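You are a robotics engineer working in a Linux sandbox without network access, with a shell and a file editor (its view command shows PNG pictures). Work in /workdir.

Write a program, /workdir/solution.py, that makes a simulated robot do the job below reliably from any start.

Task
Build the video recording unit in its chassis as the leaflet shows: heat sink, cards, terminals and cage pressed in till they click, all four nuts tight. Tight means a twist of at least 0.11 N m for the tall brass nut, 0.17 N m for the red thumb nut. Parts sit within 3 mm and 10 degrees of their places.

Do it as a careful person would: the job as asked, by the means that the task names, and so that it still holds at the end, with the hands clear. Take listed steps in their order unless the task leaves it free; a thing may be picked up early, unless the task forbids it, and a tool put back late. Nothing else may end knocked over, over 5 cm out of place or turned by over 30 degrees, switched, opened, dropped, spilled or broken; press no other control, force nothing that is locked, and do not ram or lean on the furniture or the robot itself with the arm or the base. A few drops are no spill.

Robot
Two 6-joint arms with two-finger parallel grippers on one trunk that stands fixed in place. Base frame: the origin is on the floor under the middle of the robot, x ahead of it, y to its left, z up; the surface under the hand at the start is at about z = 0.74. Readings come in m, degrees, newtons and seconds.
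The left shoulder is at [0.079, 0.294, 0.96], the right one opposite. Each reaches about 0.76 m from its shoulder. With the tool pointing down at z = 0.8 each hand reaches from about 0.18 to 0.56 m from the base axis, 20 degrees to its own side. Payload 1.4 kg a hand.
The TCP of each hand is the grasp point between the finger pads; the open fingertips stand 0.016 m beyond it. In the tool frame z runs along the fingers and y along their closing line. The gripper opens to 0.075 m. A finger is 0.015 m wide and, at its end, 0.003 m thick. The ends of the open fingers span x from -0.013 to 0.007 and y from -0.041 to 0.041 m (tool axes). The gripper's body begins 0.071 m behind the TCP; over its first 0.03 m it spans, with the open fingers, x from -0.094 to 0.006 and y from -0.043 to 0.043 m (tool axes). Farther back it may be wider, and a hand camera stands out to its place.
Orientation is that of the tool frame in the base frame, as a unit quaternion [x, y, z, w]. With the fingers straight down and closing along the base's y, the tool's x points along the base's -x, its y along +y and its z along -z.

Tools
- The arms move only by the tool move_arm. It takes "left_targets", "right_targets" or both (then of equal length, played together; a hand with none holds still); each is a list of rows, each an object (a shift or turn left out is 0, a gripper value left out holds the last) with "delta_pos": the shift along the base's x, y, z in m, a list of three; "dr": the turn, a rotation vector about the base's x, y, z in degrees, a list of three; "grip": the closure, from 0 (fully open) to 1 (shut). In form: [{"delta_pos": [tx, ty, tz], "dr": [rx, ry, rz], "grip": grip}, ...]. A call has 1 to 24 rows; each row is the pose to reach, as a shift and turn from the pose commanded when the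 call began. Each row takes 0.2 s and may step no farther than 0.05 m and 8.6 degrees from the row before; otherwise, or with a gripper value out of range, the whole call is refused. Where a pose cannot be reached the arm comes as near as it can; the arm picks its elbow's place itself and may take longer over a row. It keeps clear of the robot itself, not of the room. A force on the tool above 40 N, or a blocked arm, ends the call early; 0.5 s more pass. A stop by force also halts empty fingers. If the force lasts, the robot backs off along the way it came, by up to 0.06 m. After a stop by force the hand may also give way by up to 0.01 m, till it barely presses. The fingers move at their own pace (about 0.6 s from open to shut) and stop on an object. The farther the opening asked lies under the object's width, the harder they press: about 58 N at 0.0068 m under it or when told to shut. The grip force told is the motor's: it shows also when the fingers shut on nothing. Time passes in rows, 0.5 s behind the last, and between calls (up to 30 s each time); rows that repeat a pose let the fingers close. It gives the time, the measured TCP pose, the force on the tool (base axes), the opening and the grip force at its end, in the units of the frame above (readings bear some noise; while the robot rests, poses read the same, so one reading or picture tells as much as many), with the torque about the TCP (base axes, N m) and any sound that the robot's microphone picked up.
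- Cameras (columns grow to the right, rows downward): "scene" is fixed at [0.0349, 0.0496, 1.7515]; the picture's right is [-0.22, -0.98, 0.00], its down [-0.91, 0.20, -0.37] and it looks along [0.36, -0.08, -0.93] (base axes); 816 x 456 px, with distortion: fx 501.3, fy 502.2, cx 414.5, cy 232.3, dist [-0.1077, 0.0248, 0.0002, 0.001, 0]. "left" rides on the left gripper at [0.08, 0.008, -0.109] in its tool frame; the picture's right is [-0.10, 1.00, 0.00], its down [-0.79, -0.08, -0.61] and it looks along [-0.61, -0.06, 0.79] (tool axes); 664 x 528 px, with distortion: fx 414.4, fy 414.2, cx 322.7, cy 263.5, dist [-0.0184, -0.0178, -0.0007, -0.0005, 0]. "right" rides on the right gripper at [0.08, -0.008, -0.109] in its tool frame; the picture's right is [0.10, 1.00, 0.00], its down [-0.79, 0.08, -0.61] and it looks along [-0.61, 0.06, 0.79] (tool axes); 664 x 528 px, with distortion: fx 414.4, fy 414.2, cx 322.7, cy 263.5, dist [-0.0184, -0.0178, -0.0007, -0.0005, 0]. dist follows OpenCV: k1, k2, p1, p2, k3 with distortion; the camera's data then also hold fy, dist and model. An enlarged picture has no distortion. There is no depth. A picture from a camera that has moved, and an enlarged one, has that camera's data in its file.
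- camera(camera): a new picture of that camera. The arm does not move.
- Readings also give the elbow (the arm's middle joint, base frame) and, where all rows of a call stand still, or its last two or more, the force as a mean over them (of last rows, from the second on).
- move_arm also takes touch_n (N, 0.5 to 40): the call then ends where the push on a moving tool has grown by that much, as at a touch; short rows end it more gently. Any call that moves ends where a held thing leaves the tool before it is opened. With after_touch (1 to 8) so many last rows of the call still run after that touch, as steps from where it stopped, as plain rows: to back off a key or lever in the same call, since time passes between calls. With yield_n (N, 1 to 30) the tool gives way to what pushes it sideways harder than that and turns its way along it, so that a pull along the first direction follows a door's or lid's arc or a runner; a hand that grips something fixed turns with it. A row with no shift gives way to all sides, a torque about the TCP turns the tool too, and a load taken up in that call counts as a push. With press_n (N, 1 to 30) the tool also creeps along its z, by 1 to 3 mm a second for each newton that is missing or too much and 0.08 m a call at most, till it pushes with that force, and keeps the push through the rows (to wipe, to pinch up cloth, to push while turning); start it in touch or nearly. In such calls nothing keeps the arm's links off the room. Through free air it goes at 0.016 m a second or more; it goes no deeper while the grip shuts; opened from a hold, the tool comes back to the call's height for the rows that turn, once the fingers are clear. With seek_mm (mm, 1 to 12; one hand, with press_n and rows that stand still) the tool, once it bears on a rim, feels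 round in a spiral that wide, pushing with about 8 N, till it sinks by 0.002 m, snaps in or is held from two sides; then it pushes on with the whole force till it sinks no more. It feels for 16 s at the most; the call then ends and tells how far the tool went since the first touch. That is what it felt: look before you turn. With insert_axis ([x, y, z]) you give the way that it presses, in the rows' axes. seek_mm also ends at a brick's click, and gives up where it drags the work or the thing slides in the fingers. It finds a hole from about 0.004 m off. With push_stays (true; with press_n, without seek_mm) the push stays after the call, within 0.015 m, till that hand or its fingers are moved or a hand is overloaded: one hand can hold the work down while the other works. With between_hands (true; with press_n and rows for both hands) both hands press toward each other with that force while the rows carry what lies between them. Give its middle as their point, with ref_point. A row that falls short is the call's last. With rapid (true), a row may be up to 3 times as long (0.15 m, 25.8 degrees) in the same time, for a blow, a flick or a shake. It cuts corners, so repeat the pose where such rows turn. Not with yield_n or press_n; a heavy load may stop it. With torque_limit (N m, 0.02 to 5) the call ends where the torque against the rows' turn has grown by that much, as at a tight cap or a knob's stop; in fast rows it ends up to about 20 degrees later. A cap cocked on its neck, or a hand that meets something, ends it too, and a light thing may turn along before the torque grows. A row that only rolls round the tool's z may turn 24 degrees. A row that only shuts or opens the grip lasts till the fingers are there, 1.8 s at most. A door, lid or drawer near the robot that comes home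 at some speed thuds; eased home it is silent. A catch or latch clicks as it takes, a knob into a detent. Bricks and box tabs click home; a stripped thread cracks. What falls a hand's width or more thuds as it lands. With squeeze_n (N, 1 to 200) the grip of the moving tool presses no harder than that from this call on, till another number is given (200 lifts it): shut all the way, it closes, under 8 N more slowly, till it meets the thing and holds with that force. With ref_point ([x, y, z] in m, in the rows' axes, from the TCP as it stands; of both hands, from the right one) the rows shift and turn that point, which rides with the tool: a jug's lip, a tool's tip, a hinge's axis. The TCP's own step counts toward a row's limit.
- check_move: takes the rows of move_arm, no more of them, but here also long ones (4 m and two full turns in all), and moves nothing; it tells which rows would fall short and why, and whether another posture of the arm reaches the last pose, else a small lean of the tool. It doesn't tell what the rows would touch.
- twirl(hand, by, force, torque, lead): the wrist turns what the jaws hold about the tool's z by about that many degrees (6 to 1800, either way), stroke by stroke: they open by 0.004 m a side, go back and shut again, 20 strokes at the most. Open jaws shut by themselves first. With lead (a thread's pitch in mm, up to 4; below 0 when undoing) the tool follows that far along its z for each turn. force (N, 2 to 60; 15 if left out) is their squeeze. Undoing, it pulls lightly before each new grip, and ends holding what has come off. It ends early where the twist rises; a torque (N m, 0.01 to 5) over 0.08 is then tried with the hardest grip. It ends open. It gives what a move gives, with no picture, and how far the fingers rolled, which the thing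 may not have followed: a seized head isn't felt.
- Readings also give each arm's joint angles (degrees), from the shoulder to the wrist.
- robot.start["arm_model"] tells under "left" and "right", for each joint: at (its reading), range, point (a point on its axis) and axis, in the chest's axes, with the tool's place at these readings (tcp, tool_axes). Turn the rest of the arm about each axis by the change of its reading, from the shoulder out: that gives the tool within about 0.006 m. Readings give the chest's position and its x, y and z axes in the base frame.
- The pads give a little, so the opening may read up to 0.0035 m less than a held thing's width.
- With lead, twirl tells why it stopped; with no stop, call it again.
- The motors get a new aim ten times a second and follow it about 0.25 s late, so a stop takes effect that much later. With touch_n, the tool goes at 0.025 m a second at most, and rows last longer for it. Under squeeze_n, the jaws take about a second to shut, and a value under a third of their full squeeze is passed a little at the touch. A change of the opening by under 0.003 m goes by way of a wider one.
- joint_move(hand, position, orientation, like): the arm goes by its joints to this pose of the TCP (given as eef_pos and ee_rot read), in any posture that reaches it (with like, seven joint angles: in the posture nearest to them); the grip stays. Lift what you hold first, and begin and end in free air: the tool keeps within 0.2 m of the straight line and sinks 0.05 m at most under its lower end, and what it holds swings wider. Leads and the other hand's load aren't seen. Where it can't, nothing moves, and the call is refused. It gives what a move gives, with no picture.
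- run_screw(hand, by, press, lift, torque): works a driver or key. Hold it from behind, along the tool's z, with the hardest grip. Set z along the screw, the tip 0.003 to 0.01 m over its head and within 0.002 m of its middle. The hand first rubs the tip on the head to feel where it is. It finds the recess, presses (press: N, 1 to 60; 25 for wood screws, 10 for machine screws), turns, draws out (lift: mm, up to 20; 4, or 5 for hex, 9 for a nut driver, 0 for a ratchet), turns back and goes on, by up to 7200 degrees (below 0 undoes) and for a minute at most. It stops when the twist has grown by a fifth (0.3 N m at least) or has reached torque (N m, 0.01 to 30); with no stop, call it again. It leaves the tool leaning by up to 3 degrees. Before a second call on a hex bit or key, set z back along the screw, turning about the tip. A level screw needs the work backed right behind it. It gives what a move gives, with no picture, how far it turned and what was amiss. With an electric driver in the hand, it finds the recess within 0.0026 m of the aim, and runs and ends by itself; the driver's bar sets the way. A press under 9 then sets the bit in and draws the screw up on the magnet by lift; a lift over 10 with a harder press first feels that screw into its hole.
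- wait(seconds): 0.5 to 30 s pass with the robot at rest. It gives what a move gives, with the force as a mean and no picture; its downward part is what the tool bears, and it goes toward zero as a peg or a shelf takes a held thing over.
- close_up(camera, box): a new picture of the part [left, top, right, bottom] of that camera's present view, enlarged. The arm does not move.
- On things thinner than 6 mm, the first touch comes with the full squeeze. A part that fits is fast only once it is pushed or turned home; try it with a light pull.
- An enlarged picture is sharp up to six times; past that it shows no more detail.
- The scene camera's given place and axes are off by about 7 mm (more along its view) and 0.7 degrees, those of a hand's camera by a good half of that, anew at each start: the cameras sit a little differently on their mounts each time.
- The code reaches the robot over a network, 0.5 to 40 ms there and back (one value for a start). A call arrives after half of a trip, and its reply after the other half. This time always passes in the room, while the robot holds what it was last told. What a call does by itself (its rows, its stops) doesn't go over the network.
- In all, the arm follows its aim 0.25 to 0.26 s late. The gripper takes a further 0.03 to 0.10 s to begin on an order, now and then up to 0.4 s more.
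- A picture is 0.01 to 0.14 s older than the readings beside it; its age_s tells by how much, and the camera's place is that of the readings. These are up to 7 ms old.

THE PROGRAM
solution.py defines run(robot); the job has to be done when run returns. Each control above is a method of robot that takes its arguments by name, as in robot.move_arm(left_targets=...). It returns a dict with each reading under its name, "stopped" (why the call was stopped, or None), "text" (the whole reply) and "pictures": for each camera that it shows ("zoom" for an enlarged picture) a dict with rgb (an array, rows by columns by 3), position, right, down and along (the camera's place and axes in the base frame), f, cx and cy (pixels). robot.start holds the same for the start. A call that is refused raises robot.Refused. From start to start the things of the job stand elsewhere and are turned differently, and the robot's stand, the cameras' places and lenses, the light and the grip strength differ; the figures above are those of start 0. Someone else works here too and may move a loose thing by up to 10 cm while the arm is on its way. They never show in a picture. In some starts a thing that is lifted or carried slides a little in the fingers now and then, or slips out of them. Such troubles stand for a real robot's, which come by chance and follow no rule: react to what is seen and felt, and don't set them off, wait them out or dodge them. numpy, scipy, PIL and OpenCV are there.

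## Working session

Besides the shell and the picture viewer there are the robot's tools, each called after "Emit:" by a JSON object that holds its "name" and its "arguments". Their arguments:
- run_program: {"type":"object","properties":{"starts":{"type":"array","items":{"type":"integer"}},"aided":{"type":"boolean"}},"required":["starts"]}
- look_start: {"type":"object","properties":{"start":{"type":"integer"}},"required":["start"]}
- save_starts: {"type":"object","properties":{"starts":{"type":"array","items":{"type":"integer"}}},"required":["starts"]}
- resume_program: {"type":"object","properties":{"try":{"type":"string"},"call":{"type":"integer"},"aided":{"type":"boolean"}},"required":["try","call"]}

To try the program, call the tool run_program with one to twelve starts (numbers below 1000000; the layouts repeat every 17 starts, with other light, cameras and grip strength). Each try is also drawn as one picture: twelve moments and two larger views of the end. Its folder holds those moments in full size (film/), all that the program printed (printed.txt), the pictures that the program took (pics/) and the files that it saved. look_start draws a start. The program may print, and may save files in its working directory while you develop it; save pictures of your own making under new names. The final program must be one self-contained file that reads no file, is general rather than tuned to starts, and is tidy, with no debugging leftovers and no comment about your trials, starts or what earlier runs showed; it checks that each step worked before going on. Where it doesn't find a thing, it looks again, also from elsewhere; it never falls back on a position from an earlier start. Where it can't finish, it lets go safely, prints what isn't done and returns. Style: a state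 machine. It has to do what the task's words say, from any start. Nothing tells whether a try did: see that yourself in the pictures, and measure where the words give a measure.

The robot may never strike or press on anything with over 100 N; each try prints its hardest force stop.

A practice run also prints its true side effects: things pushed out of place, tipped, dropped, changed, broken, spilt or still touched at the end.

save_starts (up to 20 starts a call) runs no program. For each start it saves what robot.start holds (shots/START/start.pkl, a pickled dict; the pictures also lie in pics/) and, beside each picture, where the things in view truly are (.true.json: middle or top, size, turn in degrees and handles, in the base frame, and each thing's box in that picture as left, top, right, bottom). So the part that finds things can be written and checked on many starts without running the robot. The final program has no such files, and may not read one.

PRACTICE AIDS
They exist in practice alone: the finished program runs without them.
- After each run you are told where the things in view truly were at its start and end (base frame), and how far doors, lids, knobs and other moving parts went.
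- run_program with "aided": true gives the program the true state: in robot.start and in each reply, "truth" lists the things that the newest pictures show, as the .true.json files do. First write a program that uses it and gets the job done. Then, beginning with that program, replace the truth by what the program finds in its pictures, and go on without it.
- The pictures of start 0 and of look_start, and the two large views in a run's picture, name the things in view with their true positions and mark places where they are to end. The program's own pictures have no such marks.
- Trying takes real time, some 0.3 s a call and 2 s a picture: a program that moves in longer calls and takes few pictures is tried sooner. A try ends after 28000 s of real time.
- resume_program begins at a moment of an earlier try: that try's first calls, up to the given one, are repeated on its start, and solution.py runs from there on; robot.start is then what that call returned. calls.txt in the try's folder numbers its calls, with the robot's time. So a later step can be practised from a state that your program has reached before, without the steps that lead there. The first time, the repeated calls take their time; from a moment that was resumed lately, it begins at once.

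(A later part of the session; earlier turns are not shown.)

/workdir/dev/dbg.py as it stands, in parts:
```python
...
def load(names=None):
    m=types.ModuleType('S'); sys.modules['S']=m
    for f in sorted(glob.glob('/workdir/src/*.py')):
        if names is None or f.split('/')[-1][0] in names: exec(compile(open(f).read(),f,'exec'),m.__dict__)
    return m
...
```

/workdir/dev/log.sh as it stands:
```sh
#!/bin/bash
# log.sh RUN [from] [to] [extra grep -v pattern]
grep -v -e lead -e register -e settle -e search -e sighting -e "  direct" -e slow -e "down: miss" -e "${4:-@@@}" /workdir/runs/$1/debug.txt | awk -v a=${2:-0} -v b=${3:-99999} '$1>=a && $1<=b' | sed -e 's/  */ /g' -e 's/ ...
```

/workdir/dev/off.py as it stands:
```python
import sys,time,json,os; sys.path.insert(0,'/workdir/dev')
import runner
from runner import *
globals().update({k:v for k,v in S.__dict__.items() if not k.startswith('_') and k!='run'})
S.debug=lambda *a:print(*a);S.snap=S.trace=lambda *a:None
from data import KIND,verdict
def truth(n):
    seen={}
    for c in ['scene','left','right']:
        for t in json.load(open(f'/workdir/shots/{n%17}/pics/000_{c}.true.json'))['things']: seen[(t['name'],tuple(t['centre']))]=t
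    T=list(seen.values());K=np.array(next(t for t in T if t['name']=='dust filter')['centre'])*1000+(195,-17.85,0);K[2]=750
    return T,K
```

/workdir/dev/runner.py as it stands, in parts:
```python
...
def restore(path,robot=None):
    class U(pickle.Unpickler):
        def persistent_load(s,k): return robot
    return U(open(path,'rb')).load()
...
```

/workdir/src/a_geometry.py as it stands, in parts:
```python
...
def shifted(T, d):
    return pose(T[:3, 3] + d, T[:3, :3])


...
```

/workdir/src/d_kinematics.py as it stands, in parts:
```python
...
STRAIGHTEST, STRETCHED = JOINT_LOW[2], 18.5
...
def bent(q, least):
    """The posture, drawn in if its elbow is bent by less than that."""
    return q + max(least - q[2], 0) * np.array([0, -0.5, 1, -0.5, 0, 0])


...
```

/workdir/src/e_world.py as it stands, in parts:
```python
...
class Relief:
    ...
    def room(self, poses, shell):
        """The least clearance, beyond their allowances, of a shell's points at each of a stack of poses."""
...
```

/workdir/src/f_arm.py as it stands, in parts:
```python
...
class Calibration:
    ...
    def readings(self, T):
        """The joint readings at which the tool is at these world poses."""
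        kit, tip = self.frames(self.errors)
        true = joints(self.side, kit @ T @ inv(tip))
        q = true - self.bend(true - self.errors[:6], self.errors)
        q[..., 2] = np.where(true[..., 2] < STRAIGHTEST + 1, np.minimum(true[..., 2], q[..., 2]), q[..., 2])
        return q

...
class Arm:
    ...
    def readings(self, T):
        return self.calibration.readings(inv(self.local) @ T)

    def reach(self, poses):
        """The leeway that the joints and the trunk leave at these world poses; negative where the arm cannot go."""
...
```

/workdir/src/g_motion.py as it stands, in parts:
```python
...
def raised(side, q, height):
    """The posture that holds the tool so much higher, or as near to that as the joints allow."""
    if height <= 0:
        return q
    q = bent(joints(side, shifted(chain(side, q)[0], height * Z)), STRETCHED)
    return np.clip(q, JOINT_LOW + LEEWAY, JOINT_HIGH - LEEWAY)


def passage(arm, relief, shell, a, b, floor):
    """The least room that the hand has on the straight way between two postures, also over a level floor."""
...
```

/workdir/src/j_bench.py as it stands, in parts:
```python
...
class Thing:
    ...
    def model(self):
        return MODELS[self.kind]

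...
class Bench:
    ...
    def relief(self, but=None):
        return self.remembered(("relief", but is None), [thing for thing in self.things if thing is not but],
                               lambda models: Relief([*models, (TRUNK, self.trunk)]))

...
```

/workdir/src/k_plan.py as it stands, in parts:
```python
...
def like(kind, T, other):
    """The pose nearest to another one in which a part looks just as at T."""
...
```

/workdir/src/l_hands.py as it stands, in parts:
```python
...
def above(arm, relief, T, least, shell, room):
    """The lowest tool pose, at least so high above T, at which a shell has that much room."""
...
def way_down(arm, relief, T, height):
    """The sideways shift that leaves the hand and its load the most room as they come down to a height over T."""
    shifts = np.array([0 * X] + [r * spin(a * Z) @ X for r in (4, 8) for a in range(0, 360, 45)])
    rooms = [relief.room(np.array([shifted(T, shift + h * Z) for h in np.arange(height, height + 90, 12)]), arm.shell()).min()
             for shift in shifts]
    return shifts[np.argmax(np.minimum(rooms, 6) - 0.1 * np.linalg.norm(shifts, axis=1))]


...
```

```bash
cd /workdir && ls runs/028_start52/states | sed -n 1,60p | tr '\n' ' '; cat > tmp/r1.py <<'E'
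import sys; sys.path.insert(0,'/workdir/dev')
from off import *
from builtins import print
run,n=sys.argv[1],sys.argv[2]
f=sorted(glob.glob(f'runs/{run}/states/{int(n):04d}*carry*'))[0]
job=restore(f);arm=job.arm;relief=job.bench.relief();move=job.now.move
print(f,arm.side,arm.q.round(1),arm.T[:3,3].round(),arm.wary)
tool = like(arm.load.kind, move.end, move.end @ move.grip @ arm.load.T) @ inv(arm.load.T)
aside = way_down(arm, relief, tool, job.depth + 20)
G=above(arm, relief, shifted(tool, aside), job.depth + 10, arm.shell(), 4 + 0.06 * arm.load.model.radius)
goal=bent(arm.readings(G), STRAIGHTEST)
print('aside',aside,'goal',G[:3,3].round(),goal.round(1),'reach',arm.reach(G[None]))
shell, ends = arm.shell(), (arm.q, goal)
poses = np.array([arm.local @ arm.calibration.tool(q) for q in ends])
print('room',relief.room(poses,shell))
tight = np.minimum(relief.room(poses, shell), 2) - 2.5
floor = SMALL_PARTS_TOP if np.linalg.norm(poses[0, :2, 3] - poses[1, :2, 3]) > 70 else -np.inf
inner = [np.r_[q[0] * share + PARK[0] * SIDES[arm.side] * (1 - share), PARK[1:4], q[4:] * share] for share in (1, 0.6) for q in [(arm.q + goal) / 2]]
for middle, level in itertools.product([None] + inner, (-np.inf, 50, 75, 100, 125, 150, 175, 210, 250)):
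    up, down = ([raised(arm.side, q, h) for h in np.linspace(0, lift, 2 + int(lift // 70))] if lift > 0 else [q] for q, lift in zip(ends, np.maximum(level - poses[:, 2, 3], 0)))
    across = [up[-1], down[-1]] if middle is None else [up[-1], middle, down[-1]]
    legs = [(across, TRANSIT_ROOM, floor), (up, tight[0], -np.inf), (down, tight[1], -np.inf)]
    print(middle is not None,level,[[round(float(passage(arm, relief, shell, a, b, low)),1) for a, b in zip(leg, leg[1:])] for leg, least, low in legs], (arm.local@arm.calibration.tool(up[-1]))[:3,3].round(),up[-1].round())
E
python tmp/r1.py 028_start52 99; cat src/d_kinematics.py
```

```text
0046_next_step.pkl 0046_plan.pkl 0046_search.pkl 0091_next_step.pkl 0091_plan.pkl 0091_search.pkl 0099_recover.pkl 0101_recover.pkl 0104_search.pkl 0108_plan.pkl 0108_search.pkl 0119_recover.pkl 0122_plan.pkl 0122_search.pkl 0132_recover.pkl 0134_recover.pkl 0136_plan.pkl 0136_recover.pkl 0137_recover.pkl 0138_recover.pkl 0139_recover.pkl 0140_recover.pkl 0141_plan.pkl 0141_recover.pkl 0142_recover.pkl 0143_recover.pkl 0144_recover.pkl 0145_recover.pkl 0146_plan.pkl 0146_recover.pkl 0147_recover.pkl 0148_recover.pkl 0149_recover.pkl 0150_recover.pkl 0152_give_up.pkl 0152_plan.pkl 0152_recover.pkl 0159_next_step.pkl 0159_plan.pkl 0159_search.pkl 0163_plan.pkl 0193_reach_nut.pkl 0220_next_step.pkl 0220_plan.pkl 0220_search.pkl 0251_reach_nut.pkl 0277_next_step.pkl 
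# -------------------------------------------------------------------------------------------------- kinematics

SHOULDER, SHOULDER_OUT, UPPER, FORE, WRIST = np.array([60.0, 300.0, 960.0]), 20.0, 264.0, 252.24, 74.0
FLANGE = np.array([-44.0, 0.0, -166.3])
JOINT_LOW = np.array([-115.0, -80.0, 11.0, -69.0, -82.0, -112.0])
JOINT_HIGH = np.array([115.0, 110.0, 145.0, 97.0, 82.0, 112.0])
STRAIGHTEST, STRETCHED = JOINT_LOW[2], 18.5
DOWN = np.diag([-1.0, 1.0, -1.0])
TRUNK_ZONE = (162.0, 852.0)


def chain(side, q):
    """The tool's pose and each joint's point and axis (base frame) for joint angles: waist, shoulder, elbow,
    wrist pitch, wrist yaw and roll."""
    q = np.radians(q)
    out, across = np.array([np.cos(q[0]), np.sin(q[0]), 0]), np.array([-np.sin(q[0]), np.cos(q[0]), 0])
    lean = np.cumsum(q[1:4])[:, None]
    links = np.sin(lean) * out + np.cos(lean) * Z
    base = SHOULDER * (1, SIDES[side], 1)
    points = np.cumsum([base, SHOULDER_OUT * out, *(links * [[UPPER], [FORE], [WRIST]]), 0 * Z], axis=0)
    hinge = np.cos(lean[2]) * out - np.sin(lean[2]) * Z
    z, sideways = np.cos(q[4]) * links[2] + np.sin(q[4]) * across, np.cos(q[4]) * across - np.sin(q[4]) * links[2]
    R = np.array([np.cos(q[5]) * hinge + np.sin(q[5]) * sideways, np.cos(q[5]) * sideways - np.sin(q[5]) * hinge, z]).T
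    return pose(points[4] - R @ FLANGE, R), points, np.array([Z, across, across, across, -hinge, z])


def forward(side, q):
    """The rotations and places (base frame) of the tool for a stack of joint angles."""
    lean = np.cumsum(q[:, 1:4], 1)
    R = Rotation.from_euler("ZY", np.c_[q[:, 0], lean[:, 2]], degrees=True)
    R = (R * Rotation.from_euler("XZ", q[:, 4:] * (-1, 1), degrees=True)).as_matrix()
    out, up = (f(np.radians(lean)) @ (UPPER, FORE, WRIST) for f in (np.sin, np.cos))
    wrist = np.c_[(out + SHOULDER_OUT)[:, None] * np.c_[np.cos(np.radians(q[:, 0])), np.sin(np.radians(q[:, 0]))], up]
    return R, SHOULDER * (1, SIDES[side], 1) + wrist - R @ FLANGE


def trunk_room(side, q):
    """For a stack of postures: how far the hand stays from the zone that the robot keeps free round its trunk."""
    R, p = map(np.float32, forward(side, q))
    points, corners = hand_outline(side)
    room = (R[:, 0] @ corners.T).min(1) + p[:, 0] - TRUNK_ZONE[0]
    near = room < 20
    x, z = (R[near, k] @ points.T + p[near, k, None] for k in (0, 2))
    room[near] = np.maximum(x - TRUNK_ZONE[0], z - TRUNK_ZONE[1]).min(1)
    return room


@functools.cache
def hand_outline(side):
    """Points along the ridges of the hand, and those of them that span its hull."""
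    ridges = [ridge for solid in finger_solids(WIDEST) + body_solids(side) for ridge in solid.ridges()]
    points = np.vstack([*ridges, along(ridges, 15)[0]])
    points = np.float32(points[np.unique(np.floor(points / 14), axis=0, return_index=True)[1]])
    return points, points[ConvexHull(points).vertices]


def joints(side, T):
    """Joint angles for tool poses (base frame; one or a stack). Out of reach, the elbow's angle is 0."""
    x, z = T[..., :3, 0], T[..., :3, 2]
    w = T[..., :3, 3] + T[..., :3, :3] @ FLANGE - SHOULDER * (1, SIDES[side], 1)
    waist = np.arctan2(w[..., 1], w[..., 0])
    c, s = np.cos(waist), np.sin(waist)
    yaw = np.arcsin(np.clip(c * z[..., 1] - s * z[..., 0], -1, 1))
    lean = np.arctan2(c * z[..., 0] + s * z[..., 1], z[..., 2]) % (2 * np.pi)
    u = np.hypot(w[..., 0], w[..., 1]) - SHOULDER_OUT - WRIST * np.sin(lean)
    v = w[..., 2] - WRIST * np.cos(lean)
    elbow = np.arccos(np.clip((u * u + v * v - UPPER ** 2 - FORE ** 2) / (2 * UPPER * FORE), -1, 1))
    shoulder = np.arctan2(u, v) - np.arctan2(FORE * np.sin(elbow), UPPER + FORE * np.cos(elbow))
    x_out, x_across = c * x[..., 0] + s * x[..., 1], c * x[..., 1] - s * x[..., 0]
    roll = np.arctan2(np.cos(yaw) * x_across - np.sin(yaw) * (np.sin(lean) * x_out + np.cos(lean) * x[..., 2]),
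                      np.cos(lean) * x_out - np.sin(lean) * x[..., 2])
    return np.degrees(np.stack([waist, shoulder, elbow, lean - shoulder - elbow, yaw, roll], -1))


def leeway(q):
    """Degrees by which the joint nearest to its limit stays inside it. Those of a stretched elbow count less."""
    spare = q - JOINT_LOW
    spare[..., 2] = np.interp(spare[..., 2], (-11, 0, 10, 150), (-8, 0, 2.5, 72.5))
    return np.minimum(spare, JOINT_HIGH - q).min(-1)


def bent(q, least):
    """The posture, drawn in if its elbow is bent by less than that."""
    return q + max(least - q[2], 0) * np.array([0, -0.5, 1, -0.5, 0, 0])


def jacobian(side, q, point=None):
    """Shift (mm) of the TCP or another point of the tool, and turn (degrees), for a degree of each joint."""
    T, points, axes = chain(side, q)
    return np.vstack([np.radians(np.cross(axes, (T[:3, 3] if point is None else point) - points)).T, axes.T])Traceback (most recent call last):
  File "/workdir/tmp/r1.py", line 5, in <module>
    f=sorted(glob.glob(f'runs/{run}/states/{int(n):04d}*carry*'))[0]
      ~~~~~~~~~~~~~~~~~~~~~~~~~~~~~~~~~~~~~~~~~~~~~~~~~~~~~~~~~~~^^^
IndexError: list index out of range
```

```bash
cd /workdir && cat src/b_models.py | cut -c1-200
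```

```text
# ------------------------------------------------------------------------------------------------------ models

TABLE_Z, TABLE_FRONT = -10.0, -295.0
MAT = ((-254.3, 92.9), (-325.8, 291.5))
FLOOR_Z, BOARD_Z, PCB = 6.0, 10.0, 1.6
BOARD_AT = np.array([10.0, 35.0, BOARD_Z])
STUDS = ((30.0, -5.0), (-24.0, 75.0))
STUD_TOP = 21.0
POSTS = ((53.0, -24.5), (-53.0, -24.5))
SHOULDER_Z, POST_TOP = 82.0, 95.0
LID_Z, LID_HEIGHT = 20.0, 66.0


def at(x, y, z):
    return np.array([x, y, z], float)


def block(middle, size, z, colour, drawn=True):
    return box(span(middle[0], size[0]), span(middle[1], size[1]), z, colour, drawn)


def fence(middle, size, wall, z, colour):
    """Four plain walls of the given outer size."""
    (x, y), (a, b) = middle, size
    return [solid for s in (-0.5, 0.5) for solid in (block((x + s * (a - wall), y), (wall, b), z, colour),
                                                     block((x, y + s * (b - wall)), (a - 2 * wall, wall), z, colour))]


def chassis_solids():
    floor = (FLOOR_Z, BOARD_Z)
    solids = [block((0, 0), (125, 185), (0, FLOOR_Z), "grey")]
    solids += fence((0, 0), (130, 190), 2.5, (0, 24.5), "black") + fence((0, 0), (146, 206), 7.7, (0, 6), "wood")
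    for x, y in STUDS:
        solids += [barrel(at(x, y, FLOOR_Z), 3.8, 4, "brass"), barrel(at(x, y, BOARD_Z), 1.9, STUD_TOP - BOARD_Z - 1, "brass")]
    for x, y in POSTS:
        solids += [barrel(at(x, y, FLOOR_Z), 4.35, SHOULDER_Z - FLOOR_Z, "steel"),
                   barrel(at(x, y, SHOULDER_Z), 2.4, POST_TOP - SHOULDER_Z - 1, "steel")]
    for x, y in ((50, 79), (48, 41), (6, 35), (-30, -9), (-30, 29)):
        solids.append(barrel(at(x, y, FLOOR_Z), 3.8, floor[1] - floor[0], "black"))
    for s in (-1, 1):
        solids += [block((0, -60 + 29.1 * s), (60, 2.6), (FLOOR_Z, 15), "black"),
                   block((56.15 * s, -60), (2.6, 40), (FLOOR_Z, 15), "black")]
    solids += socket((-48, 40), (11.8, 41.7), (FLOOR_Z, 20), 2.1, 1.7, "black")
    return solids + socket((-58, 40), (4.4, 41.7), (FLOOR_Z, 19.7), 2.1, 1.7, "black")


HOLDERS = {
    "power card": ((-170, 262.8), (43.8, 3.8), 10), "terminal a": ((-170, 202.8), (8.6, 24.5), 5),
    "terminal b": ((-170, 137.8), (8.6, 24.5), 5), "coin cell": ((-170, 77.8), (21.8, 5), 10),
    "fan": ((-132, 17.8), (11.8, 41.8), 6), "filter": ((-195, 17.8), (4.8, 41.8), 14),
    "memory card": ((-75, 167.8), (3.8, 55.8), 10), "disk a": ((-160, -157.2), (101.8, 16.8), 9.5),
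    "disk b": ((-160, -222.2), (101.8, 16.8), 9.5)}


def holder_solids():
    solids = [block((32, y), (70, 6), (0, 7.7), "wood") for y in (199.8, 259.8)]
    for middle, opening, height in HOLDERS.values():
        solids += fence(middle, np.add(opening, 9.2), 4.6, (0, height), "wood")
    return solids


def board_model():
    def slot(middle, outer, top, colour):
        return socket(middle, np.subtract(outer, 5.2), (PCB, top), 2.6, 1.5, colour)

    solids = [block((0, 0), (94, 108), (0, PCB), "pcb"), block((-4, 4), (24, 24), (PCB, 2.5), "steel"),
              block((-3, -24), (7.5, 12), (PCB, 14.7), "yellow")]
    solids += [block((x, -24), (5.25, 12), (PCB, 14.7), "black") for x in (-9.375, 3.375)]
    solids += slot((-38, -8), (8.4, 60.4), 8.7, "white") + slot((10, 42), (48.4, 8.4), 8.6, "black")
    solids += slot((-16, -40), (26, 9), 8.7, "black") + slot((-4, 4), (38.2, 38.2), 4.6, "black")
    solids += slot((36, 22), (11.3, 27.4), 7.4, "green") + slot((36, -10), (11.3, 27.4), 7.4, "green")
    chips = ((41, 46, 6, 6), (39, -42, 8, 10), (22, 12, 6, 10), (22, -6, 6, 8), (16, -22, 6, 8), (16, 29.5, 10, 7),
             (0, 29.5, 6, 7), (-16, 29.5, 8, 7), (-28, -0.5, 4, 19), (-38, -46, 10, 6))
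    solids += [block(c[:2], c[2:], (PCB, 2.05), "black") for c in chips]
    return Model(solids, [ring(at(x, y, BOARD_Z + PCB) - BOARD_AT, r) for x, y in STUDS for r in (2.6, 5.1)])


def terminal_model():
    places = 4.52 * np.arange(-2, 3)
    return Model([block((0, 0), (9.85, 23.8), (6, 18.1), "green"), block((0, 0), (6, 22), (0, 6), "green")],
                 [ring(at(0, y, 18.2), 1.5, 2, 16) for y in places]
                 + [patch(x, span(y, 2.8), (8.2, 12.2)) for y in places for x in (-5, 5)], 0.6,
                 paints=[barrel(at(0, y, 17.5), 1.5, 1, "steel") for y in places]
                 + [block((0, y), (11, 2.8), (8.2, 12.2), "black") for y in places])


def cage_model():
    solids = [block((0, 0), (108, 54), (0, 2.3), "teal"), block((0, 0), (44, 3.8), (2.3, 40), "teal")]
    return Model(solids + [s for y in (-16, 16) for s in socket((0, y), (102.2, 16.6), (2.3, 22), 2.8, 1.5, "teal")])


def lid_model():
    under, plate = SHOULDER_Z - LID_Z, LID_HEIGHT + 4
    solids = fence((0, 0), (137, 197), 2, (0, under), "black")
    solids += [block((0, 0), (137, 197), (under, LID_HEIGHT), "black"), block((0, 0), (28, 89.6), (LID_HEIGHT, plate), "steel")]
    solids += [block((6.3 * k, 0), (2.8, 89.6), (plate, 83), "steel") for k in range(-2, 3)]
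    return Model(solids, [ring(at(x, y, LID_HEIGHT), 3.1) for x, y in POSTS], 2.0)


CHASSIS = Model(chassis_solids(), step=2.0)
FIXTURES = Model(holder_solids())
KIT = Model(CHASSIS.solids + FIXTURES.solids + [box(*MAT, (TABLE_Z, 0), "mat")], step=2.0)
SURROUNDINGS = Model([box((-30, 300), (318, 700), (TABLE_Z, 31), "tray"), box((-10, 280), (345, 700), (31, 55), "cloth"),
                      box((-272, 25), (-700, -362), (TABLE_Z, 31), "tray"), box((-255, 10), (-700, -385), (31, 55), "cloth"),
                      box((25, 400), (-700, -338), (TABLE_Z, 30), "cloth"),
                      Solid([(x, y, z) for x, z in ((117, TABLE_Z), (218, 260), (290, 260), (320, TABLE_Z)) for y in (-235, 196)], "paper")])
TRUNK = Model([box((-200, 145), (-380, 380), (500, 841), "trunk")]
              + [barrel(at(60, y, 500), 78, 530, "trunk") for y in (-300, 300)])
TRUNK_EDGE = (165.0, 862.0)
TRUNK_SEEN = Model([box((-200, TRUNK_EDGE[0]), (-360, 360), (TRUNK_EDGE[1] - 15, TRUNK_EDGE[1]), "trunk")])
MODELS = {
    "board": board_model(),
    "brass nut": Model([barrel(at(0, 0, 0), 5.5, 13, "brass"), barrel(at(0, 0, 13), 7.75, 9, "brass")],
                       [ring(at(0, 0, z), 2.35) for z in (0, 22)], 0.6),
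    "coin cell": Model([barrel(at(0, -1.6, 10), 10, 3.2, "steel", 1)], step=0.7),
    "heat sink": Model([block((0, 0), (32, 32), (0, 4.3), "steel")]
                       + [block((0, 30 * (k / 7 - 0.5)), (32, 2), (4.3, 18.3), "steel") for k in range(8)], step=1.0),
    "power card": Model([block((0, 0), (42, 2), (0, 32), "red"), block((0, 0), (16, 10), (10.8, 28.8), "yellow")]
                        + [block((x, 0), (6, 4.7), (10.8, 28.8), "black") for x in (-15, 15)], step=0.7),
    "memory card": Model([block((0, 0), (2, 54), (0, 28), "blue")]
                         + [block((0, 12.7 * (k - 1.5)), (4.4, 10), (10, 25), "black") for k in range(4)], step=1.0),
    "terminal": terminal_model(),
    "fan": Model([block((0, 0), (9.5, 39.7), (0.15, 39.85), "black")],
                 [ring(at(x, 0, 20), r, 0) for x in (-4.85, 4.85) for r in (7.8, 18.5)], 1.0,
                 paints=[barrel(at(-6, 0, 20), 7.8, 12, "white", 0)]),
    "filter": Model([block((0, 0), (3, 40), (0, 56), "blue")], [patch(x, span(0, 34.5), (3, 42)) for x in (-1.5, 1.5)], 1.0,
                    paints=[block((0, 0), (4, 34.5), (3, 42), "steel")]),
    "cage": cage_model(),
    "disk": Model([block((0, 0), (100, 15), (0, 70), "black")], paints=[block((0, 0), (94, 16), (3, 67), "label")]),
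    "lid": lid_model(),
    "red nut": Model([barrel(at(0, 0, 0), 5.8, 5, "red"), barrel(at(0, 0, 5), 11.8, 9, "red")],
                     [ring(at(0, 0, z), 2.85) for z in (0, 14)], 0.6)}

# The finger's sections from its tip back: z, the x of its slanted edge and its thickness.
FINGER = ((16, -5.2, 2.8), (0.5, -18.7, 5.4), (-11, -31.5, 7.4), (-34, -60, 17), (-47, -94, 23.5), (-68, -94, 23.5))
FINGER_FRONT, WIDEST = 6.0, 75.0
FINGER_TIP = np.array([(x, 0, FINGER[0][0]) for x in (FINGER[0][1], FINGER_FRONT)])


def finger_solids(width):
    return [Solid([(x, sign * (width / 2 + y), z) for z, back, thick in pair for x in (FINGER_FRONT, back) for y in (0, thick)],
                  "hand") for sign in (-1, 1) for pair in zip(FINGER, FINGER[1:])]


def body_solids(side):
    eye = 8 * SIDES[side]
    cube = at(86, eye, -116) + np.array(list(itertools.product((-11.5, 11.5), repeat=3))) @ spin(37.6 * Y)
    return [box((-94, 6), (-43, 43), (-86, -56), "hand"), box((-94, -70), (-20, 20), (-112, -86), "hand"),
            barrel(at(-44, 0, -205), 30, 120, "hand"), box((-15, 80), span(eye, 11), (-122, -110), "hand"),
            Solid(cube, "hand")]


@functools.lru_cache(64)
def hand_cover(width):
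    """What the hand hides from its own camera."""
    return Model(finger_solids(width) + [box((-94, 6), (-43 - width / 4, 43 + width / 4), (-86, -54), "hand")], halo=1.0)


def finger_outlines(width):
    """The lines that bound both fingers in the picture of their own camera."""
    lines = ([(-5.13, 0, 16), (-18.66, 0, 0.5), (-38.18, 1.96, -17), (-60.14, 0.16, -34)],
             [(6, 2.81, 15.36), (6, 7.41, -11.11), (6, 16.43, -33)], [(6, 2, 16), (6, 0, 16), (-5.13, 0, 16)])
    marks = [(np.array(line) + width / 2 * Y) * (1, sign, 1) for line in lines for sign in (-1, 1)]
    return Model([box((-1, 1), (-1, 1), (40, 41), "hand", False)], marks, 0.8)
```

```bash
cd /workdir && sed -i 's/{int(n):04d}\*carry\*/{int(n):04d}*/' tmp/r1.py && python tmp/r1.py 028_start52 99
```

```text
runs/028_start52/states/0099_recover.pkl right [ 3.7 64.7 20.7 83.2 15.8 92.5] [  -0. -218.  126.] 0.0
aside [0. 0. 0.] goal [-158. -179.  113.] [ 33.8  52.1  47.4  89.2 -16.1 -57.4] reach [7.77]
room [12. 12.]
False -inf [[-86.8], [], []] [  -0. -218.  126.] [ 4. 65. 21. 83. 16. 92.]
False 50 [[-86.8], [], []] [  -0. -218.  126.] [ 4. 65. 21. 83. 16. 92.]
False 75 [[-86.8], [], []] [  -0. -218.  126.] [ 4. 65. 21. 83. 16. 92.]
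False 100 [[-86.8], [], []] [  -0. -218.  126.] [ 4. 65. 21. 83. 16. 92.]
False 125 [[-81.8], [], [12.0]] [  -0. -218.  126.] [ 4. 65. 21. 83. 16. 92.]
False 150 [[-59.7], [12.0], [3.5]] [  -5. -218.  149.] [ 4. 63. 18. 87. 16. 92.]
False 175 [[-40.8], [12.0], [-28.4]] [ -13. -218.  172.] [ 4. 60. 18. 90. 16. 92.]
False 210 [[-16.6], [12.0, 12.0], [-17.9, -7.5]] [ -25. -219.  201.] [ 4. 57. 18. 93. 16. 92.]
False 250 [[11.0], [12.0, 12.0], [-29.3, 1.1]] [ -31. -220.  234.] [ 4. 53. 18. 94. 16. 92.]
True -inf [[-10.0, -14.0], [], []] [  -0. -218.  126.] [ 4. 65. 21. 83. 16. 92.]
True 50 [[-10.0, -14.0], [], []] [  -0. -218.  126.] [ 4. 65. 21. 83. 16. 92.]
True 75 [[-10.0, -14.0], [], []] [  -0. -218.  126.] [ 4. 65. 21. 83. 16. 92.]
True 100 [[-10.0, -14.0], [], []] [  -0. -218.  126.] [ 4. 65. 21. 83. 16. 92.]
True 125 [[-10.0, -2.3], [], [12.0]] [  -0. -218.  126.] [ 4. 65. 21. 83. 16. 92.]
True 150 [[5.4, 3.5], [12.0], [3.5]] [  -5. -218.  149.] [ 4. 63. 18. 87. 16. 92.]
True 175 [[12.0, -1.5], [12.0], [-28.4]] [ -13. -218.  172.] [ 4. 60. 18. 90. 16. 92.]
True 210 [[12.0, 12.0], [12.0, 12.0], [-17.9, -7.5]] [ -25. -219.  201.] [ 4. 57. 18. 93. 16. 92.]
True 250 [[12.0, 12.0], [12.0, 12.0], [-29.3, 1.1]] [ -31. -220.  234.] [ 4. 53. 18. 94. 16. 92.]
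True -inf [[-10.0, -19.2], [], []] [  -0. -218.  126.] [ 4. 65. 21. 83. 16. 92.]
True 50 [[-10.0, -19.2], [], []] [  -0. -218.  126.] [ 4. 65. 21. 83. 16. 92.]
True 75 [[-10.0, -19.2], [], []] [  -0. -218.  126.] [ 4. 65. 21. 83. 16. 92.]
True 100 [[-10.0, -19.2], [], []] [  -0. -218.  126.] [ 4. 65. 21. 83. 16. 92.]
True 125 [[-10.0, -9.5], [], [12.0]] [  -0. -218.  126.] [ 4. 65. 21. 83. 16. 92.]
True 150 [[5.6, -2.6], [12.0], [3.5]] [  -5. -218.  149.] [ 4. 63. 18. 87. 16. 92.]
True 175 [[12.0, -1.5], [12.0], [-28.4]] [ -13. -218.  172.] [ 4. 60. 18. 90. 16. 92.]
True 210 [[12.0, 12.0], [12.0, 12.0], [-17.9, -7.5]] [ -25. -219.  201.] [ 4. 57. 18. 93. 16. 92.]
True 250 [[12.0, 12.0], [12.0, 12.0], [-29.3, 1.1]] [ -31. -220.  234.] [ 4. 53. 18. 94. 16. 92.]
```

```bash
cd /workdir && awk '$1>=60 && $1<=160' runs/028_start35/debug.txt | grep -v -e register -e lead | sed -e 's/  */ /g' -e 's/\[ /[/g' | cut -c1-200 | head -120
```

```text
 60 92.1 true [0.0, -218.2, 41.0] yaw 89.0 tilt 0 [0.0, 83.0]
 60 92.1 seen 0.89 c0.89 s0.51 moved 0.3 0.2
 60 92.1 direct inf; pick [inf, inf] seat [np.float64(12.4), inf]
 60 92.1 direct inf; pick [inf, np.float64(7.2)] seat [np.float64(7.9), np.float64(26.6)]
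 60 92.1 plan 50.6 right w28 lean 28>27 onto ground [0. -218. 42.] > [-140. -188. 0.]
 63 96.9 true [0.0, -218.2, 41.0] yaw 89.0 tilt 0 [0.0, 83.0]
 63 96.9 seen 0.88 c0.89 s0.45 moved 0.5 0.1
 64 98.7 settle [-0.4 0.2 -0.1] 0.3
 68 103.2 at grip: miss [0.3 0.2 -0.5] 0.2 force [-2.6 -0.1 -0.6]
 69 104.1 closed: width 29.1 of 28.0 squeeze 54.5 miss [0.6 0.3 -0.3]
 71 106.8 settle [7.2 2.1 11.4] 2.6
 73 109.0 settle [1.9 1.3 9.3] 1.1
 77 115.3 true [-143.0, -188.2, 61.0] yaw 1.0 tilt 2 [16.0, 105.0]
 77 115.3 held 0.73/0.73 e122/120 from anchor [1. -0.3 -0.6 -0.8 0.2 -0.1] 
 78 117.4 settle [6.6 5.7 -3. ] 3.1
 79 118.5 settle [0.2 3.1 -1.6] 0.9
 81 118.5 true [-140.0, -188.2, 50.0] yaw 0.0 tilt 0 [8.0, 92.0]
 81 118.5 held 0.74/0.74 e125/123 from anchor [0.8 -0.2 -0.1 -0.7 0.6 0. ] 
 83 122.0 lowered to 0.0: [1. -0.7 8.2 -0.7 -0.2 0. ] 
 88 127.5 settle [-0.4 0.3 -1. ] 3.0
 89 128.4 settle [0.3 -0.1 -0.6] 0.6
 90 129.3 direct 35.1; pick [np.float64(6.6), np.float64(1.4)] seat [np.float64(12.4), inf]
 90 129.3 direct 27.7; pick [np.float64(6.6), np.float64(1.3)] seat [np.float64(7.9), np.float64(26.2)]
 90 129.3 plan 34.7 left w28 lean 66>66 onto seat [-140. -188. 42.] > [3. 0. 20.]
 95 140.5 true [-138.0, -187.2, 49.0] yaw 0.0 tilt 0 [8.0, 91.0]
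 95 140.5 seen 0.71 c0.87 s0.13 moved 6.4 9.2
 95 140.5 direct inf; pick [inf, np.float64(9.0)] seat [np.float64(12.7), inf]
 95 140.5 direct 33.2; pick [np.float64(17.7), np.float64(7.5)] seat [np.float64(7.9), np.float64(26.2)]
 95 140.5 plan 40.2 left w28 lean 59>66 onto seat [-141. -183. 38.] > [3. 0. 20.]
 98 144.1 true [-138.0, -187.2, 49.0] yaw 0.0 tilt 0 [8.0, 91.0]
 98 144.1 seen 0.46 c0.80 s0.51 moved 109.7 92.0
 98 144.1 search left gains [239, 251] missing ['lid']
 102 149.9 direct 32.7; pick [np.float64(4.9), np.float64(1.0)] seat [np.float64(8.7), inf]
 102 149.9 direct 24.4; pick [np.float64(4.9), np.float64(1.0)] seat [np.float64(8.2), np.float64(26.2)]
 102 149.9 plan 31.4 left w28 lean 66>66 onto seat [-133. -186. 43.] > [3. 0. 20.]
 106 156.9 true [-138.0, -187.2, 49.0] yaw 0.0 tilt 0 [8.0, 91.0]
 106 156.9 seen 0.82 c0.78 s0.15 moved 7.9 1.9
 107 158.1 settle [1.3 0.5 1.8] 0.3
 108 159.7 at grip: miss [-0.3 -0.9 -0.4] 0.3 force [0.8 -0.1 0.9]
 109 160.6 closed: width 27.8 of 28.0 squeeze 53.8 miss [-0.2 -0.5 -0.4]
 111 162.9 settle [4.5 -4.4 17.3] 2.5
 113 165.2 settle [3.7 -2.7 12.9] 2.5
 114 171.7 !! move_arm left hand out of reach, approached as far as the arm can: row 23 (row 23: the arm can't take that pose from this posture; short by 0.006 m and 1.0 deg
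 115 172.7 UNSTEADY left [-0.1 0.1 0. 0.3 0. -0. ] [-1. -0.3 -1.1 0.1 0.4 -0. ]
 116 173.7 TROUBLE in carry: the arm was stopped on its way
 118 176.1 UNSTEADY left [-0. -0.5 1.3 -0.8 0.1 -0.2] [-0.4 0.2 -1.9 0.1 0.2 0.2]
 119 177.1 settle [-0.2 2. -5.6] 0.5
 120 178.1 settle [0.6 0.2 -2.3] 0.3
 124 180.4 true [-6.0, 1.9, 156.0] yaw -90.0 tilt 5 [108.0, 204.0]
 124 180.4 held 0.82/0.83 e29/31 from anchor [-0.7 0.2 0.5 0.3 -0.5 0.1] 
 126 184.4 settle [1.9 0.8 -2.3] 0.2
 128 184.4 true [-1.0, 1.9, 84.0] yaw -90.0 tilt 4 [37.0, 130.0]
 128 184.4 held 0.84/0.85 e31/32 from anchor [-0.7 0.2 0.5 0.3 -0.5 0.1] 
 130 188.2 lowered to 7.0: [-0.7 -3.5 16.1 -1.6 -0.2 -0.4] 
 132 190.1 push 2: off [-4.5 -2. 8.2] turn [-1.5 0.5 -0.7] F [3.6 -0.2 -0.1] w 27.5 
 134 190.1 true [-4.0, 0.9, 77.0] yaw -91.0 tilt 3 [30.0, 123.0]
 134 190.1 held 0.83/0.84 e30/32 from anchor [-0.7 0.2 0.5 0.3 -0.6 0. ] 
 134 190.1 seen at [-4.5 -1.9 15.2 -1.5 0.5 -0.7]
 137 197.7 wiggle: off [0.2 1.3 -3.9] turn [0.2 -0.4 -0. ] 
 139 199.4 push 8: off [-3.7 1.9 -6.5] turn [0.2 0.6 0.1] F [7.2 -2.3 3.7] w 27.5 
 141 199.4 true [-3.0, 0.9, 64.0] yaw -90.0 tilt 3 [18.0, 110.0]
 141 199.4 held 0.28/0.79 e-1/35 from anchor [-1.9 0.1 1.8 0.4 -2.1 -0.3] SLID
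 141 199.4 seen at [-4.3 -2. 1.2 -1.4 0.9 0.1]
 147 206.6 TROUBLE in release: something is in the hand's way
 148 207.9 TROUBLE in recover: something is in the hand's way
 150 210.3 TROUBLE in recover: something is in the hand's way
 152 212.6 TROUBLE in recover: something is in the hand's way
 153 213.9 TROUBLE in recover: something is in the hand's way
 155 216.3 settle [-6.5 7.8 -19. ] 3.6
 157 218.6 UNSTEADY left [0.1 -0.1 0.3 0.4 -0. 0.4] [0.2 1.5 -1.3 0.1 0.2 0.1]
 158 219.6 settle [5.4 -0.1 -10.9] 1.3
 159 220.6 direct 34.0; pick [np.float64(10.5), inf] seat [np.float64(12.4), inf]
 159 220.6 direct 26.3; pick [np.float64(6.7), np.float64(15.5)] seat [np.float64(8.0), np.float64(26.2)]
 159 220.6 plan 33.3 left w28 lean 67>66 onto seat [-3. -1. 63.] > [3. 0. 20.]
```

```bash
cd /workdir && dev/log.sh 028_start35 159 360 | grep -v "stroke [0-9]" | head -70; dev/log.sh 028_start41 150 260 | head -60
```

```text
 159 220.6 plan 33.3 left w28 lean 67>66 onto seat [-3. -1. 63.] > [3. 0. 20.]
 163 225.5 true [0.0, 0.9, 61.0] yaw -90.0 tilt 1 [17.0, 105.0]
 163 225.5 seen 0.35 c0.82 s0.28 moved 63.4 175.4
 167 232.6 true [0.0, 0.9, 61.0] yaw -90.0 tilt 1 [17.0, 105.0]
 170 237.7 true [0.0, 0.9, 61.0] yaw -90.0 tilt 1 [17.0, 105.0]
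 170 237.7 located 0.64 c0.88 s0.87 at [2.1 -1. 16.4] up [0.06 -0.03 1.]
 170 237.7 == red nut [53. -24.5 86.]
 170 237.7 plan 11.1 left w24 lean 45>45 onto seat [-282. -144. -3.] > [53. -24. 86.]
 173 249.7 true [-282.0, -145.2, -3.0] yaw 143.0 tilt 0 [-10.0, 4.0]
 173 249.7 true [-109.0, -297.2, 7.0] yaw -155.0 tilt 0 [0.0, 14.0]
 173 249.7 seen 0.84 c0.85 s1.00 moved 1.5 0.3
 178 256.2 at grip: miss [1.1 -0.6 -0.3] 0.3 force [-0.6 0.6 1.4]
 179 257.1 closed: width 22.5 of 24.0 squeeze 54.3 miss [1.5 -0.3 -0.4]
 184 263.5 true [50.0, -21.2, 114.0] yaw 143.0 tilt 0 [107.0, 121.0]
 184 263.5 true [-109.0, -297.2, 7.0] yaw -155.0 tilt 0 [0.0, 14.0]
 184 263.5 held 0.84/0.85 e35/37 from anchor [-0.3 0. 0. 0.1 -0.1 -0.1] 
 185 266.2 lowered to 3.5: [0.4 -2.4 4. 0.1 -0.9 0.] 
 188 268.9 push 2: off [0.9 -0.7 -1.3] turn [0.1 -0.6 -0.] F [4.3 -1.6 2.6] w 22.5 
 190 268.9 true [52.0, -24.2, 97.0] yaw 142.0 tilt 0 [90.0, 104.0]
 190 268.9 true [-109.0, -297.2, 7.0] yaw -155.0 tilt 0 [0.0, 14.0]
 190 268.9 held 0.95/0.95 e30/30 from anchor [-0.3 0. 0.2 -0. 0.4 0.] 
 190 268.9 seen at [1.1 -1.6 3.8 0.7 -0.2 -0.]
 197 274.3 true [52.0, -24.2, 97.0] yaw 142.0 tilt 0 [90.0, 104.0]
 197 274.3 true [-109.0, -297.2, 7.0] yaw -155.0 tilt 0 [0.0, 14.0]
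 197 274.3 seated 0.83 c0.73 s0.92 n284 off [-0.7 -1.4 4.2 0.9 0.2 -0.]
 197 274.3 stroke left 26.25 lean 60
 200 277.1 true [52.0, -24.2, 97.0] yaw 142.0 tilt 0 [90.0, 104.0]
 200 277.1 true [-109.0, -297.2, 7.0] yaw -155.0 tilt 0 [0.0, 14.0]
 205 283.3 at grip: miss [-0.1 -0.9 -1.6] 0.1 force [0. 0.1 -1.]
 211 289.7 first twists [0.04 0.07 0.02 0.07] w 22.6 sq 54.0
 221 304.2 == red nut [-53. -24.5 86.]
 221 304.2 plan 4.1 right w24 lean 30>30 onto seat [-108. -297. 7.] > [-53. -24. 86.]
 226 314.2 true [53.0, -24.2, 97.0] yaw 62.0 tilt 0 [90.0, 104.0]
 226 314.2 true [-109.0, -297.2, 7.0] yaw -155.0 tilt 0 [0.0, 14.0]
 226 314.2 seen 0.87 c0.83 s1.00 moved 1.0 0.3
 232 321.7 at grip: miss [0.6 1.1 1.] 0.2 force [1.3 0.1 -0.7]
 233 322.7 closed: width 22.5 of 24.0 squeeze 53.8 miss [0.5 0.9 0.8]
 237 327.0 true [53.0, -24.2, 97.0] yaw 62.0 tilt 0 [90.0, 104.0]
 237 327.0 true [-54.0, -25.2, 113.0] yaw -121.0 tilt 1 [105.0, 120.0]
 237 327.0 held 0.87/0.87 e40/40 from anchor [-0.5 0. -0.2 0.1 -0.2 -0.] 
 238 329.8 lowered to 3.5: [-0.6 0.3 4.8 0. -0. 0.] 
 241 332.4 push 2: off [-0.5 0. -0.2] turn [-0. 0.1 0.1] F [0.7 -0.1 2.1] w 22.5 
 243 332.4 true [52.0, -25.2, 97.0] yaw 62.0 tilt 0 [90.0, 104.0]
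 243 332.4 true [-54.0, -24.2, 97.0] yaw -121.0 tilt 0 [90.0, 104.0]
 243 332.4 held 0.89/0.89 e41/40 from anchor [-0.6 0. -0.2 0. 0.3 -0.] 
 243 332.4 seen at [-0.4 -0.7 4.6 -0. 0.5 -0.]
 250 338.2 true [52.0, -25.2, 97.0] yaw 62.0 tilt 0 [90.0, 104.0]
 250 338.2 true [-54.0, -24.2, 97.0] yaw -120.0 tilt 0 [90.0, 104.0]
 250 338.2 seated 0.83 c0.86 s0.96 n264 off [0. -0.1 4. 0.7 0.8 -0.]
 250 338.2 stroke right 105.0 lean 54
 254 342.4 true [52.0, -25.2, 97.0] yaw 62.0 tilt 0 [90.0, 104.0]
 254 342.4 true [-54.0, -24.2, 97.0] yaw -120.0 tilt 0 [90.0, 104.0]
 260 349.1 at grip: miss [0.5 0. 0.5] 0.1 force [-1.2 -0.4 0.1]
 270 362.6 first twists [-0.12 0.03 0.03 0.04 0.14 0.03 0.09 0.03] w 22.8 sq 54.5
 280 385.3 == cage [0. -60. 6.]
 284 408.6 true [-253.0, -38.2, 20.0] yaw -177.0 tilt 0 [0.0, 40.0]
 287 413.0 true [-253.0, -38.2, 20.0] yaw -177.0 tilt 0 [0.0, 40.0]
 287 413.0 located 0.81 c0.86 s1.00 at [-252.9 -38.5 0.3] up [0. -0. 1.]
 287 413.0 no plan, so it is something else
 293 444.9 true [-253.0, -38.2, 20.0] yaw -177.0 tilt 0 [0.0, 40.0]
 297 451.8 true [-253.0, -38.2, 20.0] yaw -177.0 tilt 0 [0.0, 40.0]
 297 451.8 located 0.81 c0.84 s1.00 at [-253. -38.2 0.3] up [-0. 0. 1.]
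 297 451.8 no plan, so it is something else
 339 536.2 true [-253.0, -38.2, 20.0] yaw -177.0 tilt 0 [0.0, 40.0]
 342 539.5 true [-253.0, -38.2, 20.0] yaw -177.0 tilt 0 [0.0, 40.0]
 342 539.5 located 0.80 c0.88 s1.00 at [-253.3 -38.3 0.2] up [-0. -0.01 1.]
 342 539.5 no plan, so it is something else
 348 573.1 true [-253.0, -38.2, 20.0] yaw -177.0 tilt 0 [0.0, 40.0]
 351 578.7 true [-253.0, -38.2, 20.0] yaw -177.0 tilt 0 [0.0, 40.0]
 351 578.7 located 0.80 c0.86 s1.00 at [-253.2 -38.1 0.6] up [-0. -0. 1.]
 152 218.8 push 8: off [-2.8 -2.1 0.4] turn [-0.5 0.7 0.4] F [10.2 -2.4 5.4] w 27.6 
 154 218.8 true [-3.0, 0.9, 63.0] yaw -90.0 tilt 2 [17.0, 109.0]
 154 218.8 held 0.59/0.59 e37/38 from anchor [-0.2 -0. -0. 0.2 -1.4 -0.4] 
 154 218.8 seen at [-3.4 -3.8 0.6 -1.6 1.1 0.2]
 160 225.1 MOVED left [-0.3 -1.1 0.8 0.1 -0.1 -0.]
 161 226.2 UNSTEADY left [-0.2 0. -0.2 0.1 0. -0.] [-0.3 -1.5 1. 0. -0.1 -0.1]
 164 227.2 true [0.0, 0.9, 61.0] yaw -90.0 tilt 1 [17.0, 105.0]
 164 227.2 seated 0.86 c0.82 s0.26 n324 off [0.4 -1.4 0.1 -1.6 0.5 -0.7]
 164 227.2 == red nut [53. -24.5 86.]
 164 227.2 plan 10.5 left w24 lean 45>45 onto seat [-139. -76. 7.] > [53. -24. 86.]
 169 241.0 true [-274.0, -188.2, -3.0] yaw -171.0 tilt 0 [-10.0, 4.0]
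 169 241.0 true [-139.0, -77.2, 7.0] yaw -18.0 tilt 0 [0.0, 14.0]
 169 241.0 seen 0.85 c0.81 s0.97 moved 1.2 0.1
 173 246.8 at grip: miss [0.7 0.2 1.1] 0.2 force [-0.9 -0.3 2.6]
 174 248.0 closed: width 22.3 of 24.0 squeeze 44.8 miss [-0.2 0.2 1.1]
 179 254.0 true [-274.0, -188.2, -3.0] yaw -171.0 tilt 0 [-10.0, 4.0]
 179 254.0 true [49.0, -25.2, 111.0] yaw -67.0 tilt 0 [104.0, 118.0]
 179 254.0 held 0.88/0.89 e37/39 from anchor [-0.1 0. 0.1 0. -0.2 -0.] 
 181 257.6 lowered to 3.5: [1.3 -1.6 3.4 0. -0.5 -0.] 
 185 261.4 push 2: off [0.7 -1.5 -2.1] turn [-0. -0.3 -0.] F [-0.1 0.1 1.9] w 22.3 
 187 261.4 true [-274.0, -188.2, -3.0] yaw -171.0 tilt 0 [-10.0, 4.0]
 187 261.4 true [52.0, -24.2, 97.0] yaw -69.0 tilt 0 [90.0, 104.0]
 187 261.4 held 0.93/0.93 e33/35 from anchor [-0.2 -0.1 0.1 -0.2 0.4 0.3] 
 187 261.4 seen at [0.6 -1.3 4. 0.6 0.2 -0.]
 195 268.9 true [-274.0, -188.2, -3.0] yaw -171.0 tilt 0 [-10.0, 4.0]
 195 268.9 true [52.0, -24.2, 97.0] yaw -69.0 tilt 0 [90.0, 104.0]
 195 268.9 seated 0.87 c0.72 s0.92 n284 off [-0.5 -0.9 4.5 1.1 -0. 0.]
 195 268.9 stroke left 45.0 lean 48
 199 271.6 true [-274.0, -188.2, -3.0] yaw -171.0 tilt 0 [-10.0, 4.0]
 199 271.6 true [52.0, -24.2, 97.0] yaw -69.0 tilt 0 [90.0, 104.0]
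 205 278.3 at grip: miss [0.5 -0.4 2.] 0.3 force [-1.9 1.8 -0.8]
 215 289.1 first twists [0.04 0.06 0.07 0.05 0.05 0.06 0.11] w 22.6 sq 57.0
 216 291.2 !! move_arm left hand out of reach, approached as far as the arm can: row 1 (row 1: the arm is stretched; short by 0.0 m and 3.0 degrees)
 217 292.2 TROUBLE in turn_nut: the arm was stopped at the nut
 226 300.5 true [-274.0, -188.2, -3.0] yaw -171.0 tilt 0 [-10.0, 4.0]
 226 300.5 true [53.0, -24.2, 97.0] yaw -115.0 tilt 0 [90.0, 104.0]
 226 300.5 seated 0.85 c0.69 s0.91 n290 off [-0.5 -0.5 4.4 1.2 -0.1 -0.]
 226 300.5 stroke left 45.0 lean 48
 230 304.2 true [-274.0, -188.2, -3.0] yaw -171.0 tilt 0 [-10.0, 4.0]
 230 304.2 true [53.0, -24.2, 97.0] yaw -115.0 tilt 0 [90.0, 104.0]
 235 310.1 at grip: miss [-0.3 -1.2 0.2] 0.2 force [0.9 1. 0.2]
 244 319.9 first twists [0.04 0.07 0.02 0.09 0.07 0.05 0.16] w 22.5 sq 57.3
 245 321.6 !! move_arm left hand out of reach, approached as far as the arm can: row 1 (row 1: the arm is stretched; short by 0.0 m and 3.0 degrees)
 246 322.6 TROUBLE in turn_nut: the arm was stopped at the nut
 255 330.7 true [-274.0, -188.2, -3.0] yaw -171.0 tilt 0 [-10.0, 4.0]
 255 330.7 true [53.0, -24.2, 97.0] yaw -157.0 tilt 0 [90.0, 104.0]
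 255 330.7 seated 0.86 c0.72 s0.91 n283 off [-0.5 -0.5 4.5 1.3 -0.2 -0.]
 255 330.7 stroke left 45.0 lean 48
 259 334.6 true [-274.0, -188.2, -3.0] yaw -171.0 tilt 0 [-10.0, 4.0]
 259 334.6 true [53.0, -24.2, 97.0] yaw -157.0 tilt 0 [90.0, 104.0]
```

```bash
cd /workdir && awk '$1>=205 && $1<=218' runs/028_start41/debug.txt | cut -c1-330; grep -n "def trace" -A14 dev/runner.py; grep -h "!!" runs/028_start58/debug.txt | cut -c1-330 | head
```

```text
 205  278.3   at grip: miss [ 0.5 -0.4  2. ] 0.3 force [-1.9  1.8 -0.8]
 215  289.1   first twists [0.04 0.06 0.07 0.05 0.05 0.06 0.11] w 22.6 sq 57.0
 216  291.2   !! move_arm left hand out of reach, approached as far as the arm can: row 1 (row 1: the arm is stretched; short by 0.0 m and 3.0 degrees)
 217  292.2 TROUBLE in turn_nut: the arm was stopped at the nut
37:def trace(arm,aims): CFG.get('keep') and TRACE.append(dict(n=SPY.n,side=arm.side,aims=np.array([S.joints(arm.side,T) for T in aims]),q=arm.q,force=arm.force,moment=arm.moment,width=arm.width,told=SPY.last[arm.side+'_joint angles']))
38-S.print=lambda *a:None;S.debug=debug;S.snap=snap;S.trace=trace
39-class P(pickle.Pickler):
40-    def persistent_id(s,o): return 'robot' if o is SPY else None
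41-def dump(job,path):
42-    c=None
43-    if job.bench: c,job.bench.cache=job.bench.cache,{}
44-    with open(path,'wb') as f: P(f).dump(job)
45-    if job.bench: job.bench.cache=c
46-def restore(path,robot=None):
47-    class U(pickle.Unpickler):
48-        def persistent_load(s,k): return robot
49-    return U(open(path,'rb')).load()
50-def run(robot):
51-    global SPY,LOG
 230  307.4   !! move_arm left hand out of reach, approached as far as the arm can: row 1 (row 1: the arm can't take that pose from this posture; short by 0.0 m and 3.0 degrees
 259  338.9   !! move_arm left hand out of reach, approached as far as the arm can: row 1 (row 1: the arm can't take that pose from this posture; short by 0.0 m and 4.0 degrees
 311  420.2   !! move_arm left hand out of reach, approached as far as the arm can: row 1 (row 1: the arm is stretched; short by 0.0 m and 3.0 degrees)
 336  446.8   !! move_arm left hand out of reach, approached as far as the arm can: row 1 (row 1: the arm can't take that pose from this posture; short by 0.0 m and 3.0 degrees
 402  566.4   !! move_arm left hand out of reach, approached as far as the arm can: row 1 (row 1: the arm is stretched; short by 0.0 m and 3.0 degrees)
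 427  591.5   !! move_arm left hand out of reach, approached as far as the arm can: row 1 (row 1: the arm can't take that pose from this posture; short by 0.0 m and 3.0 degrees
```

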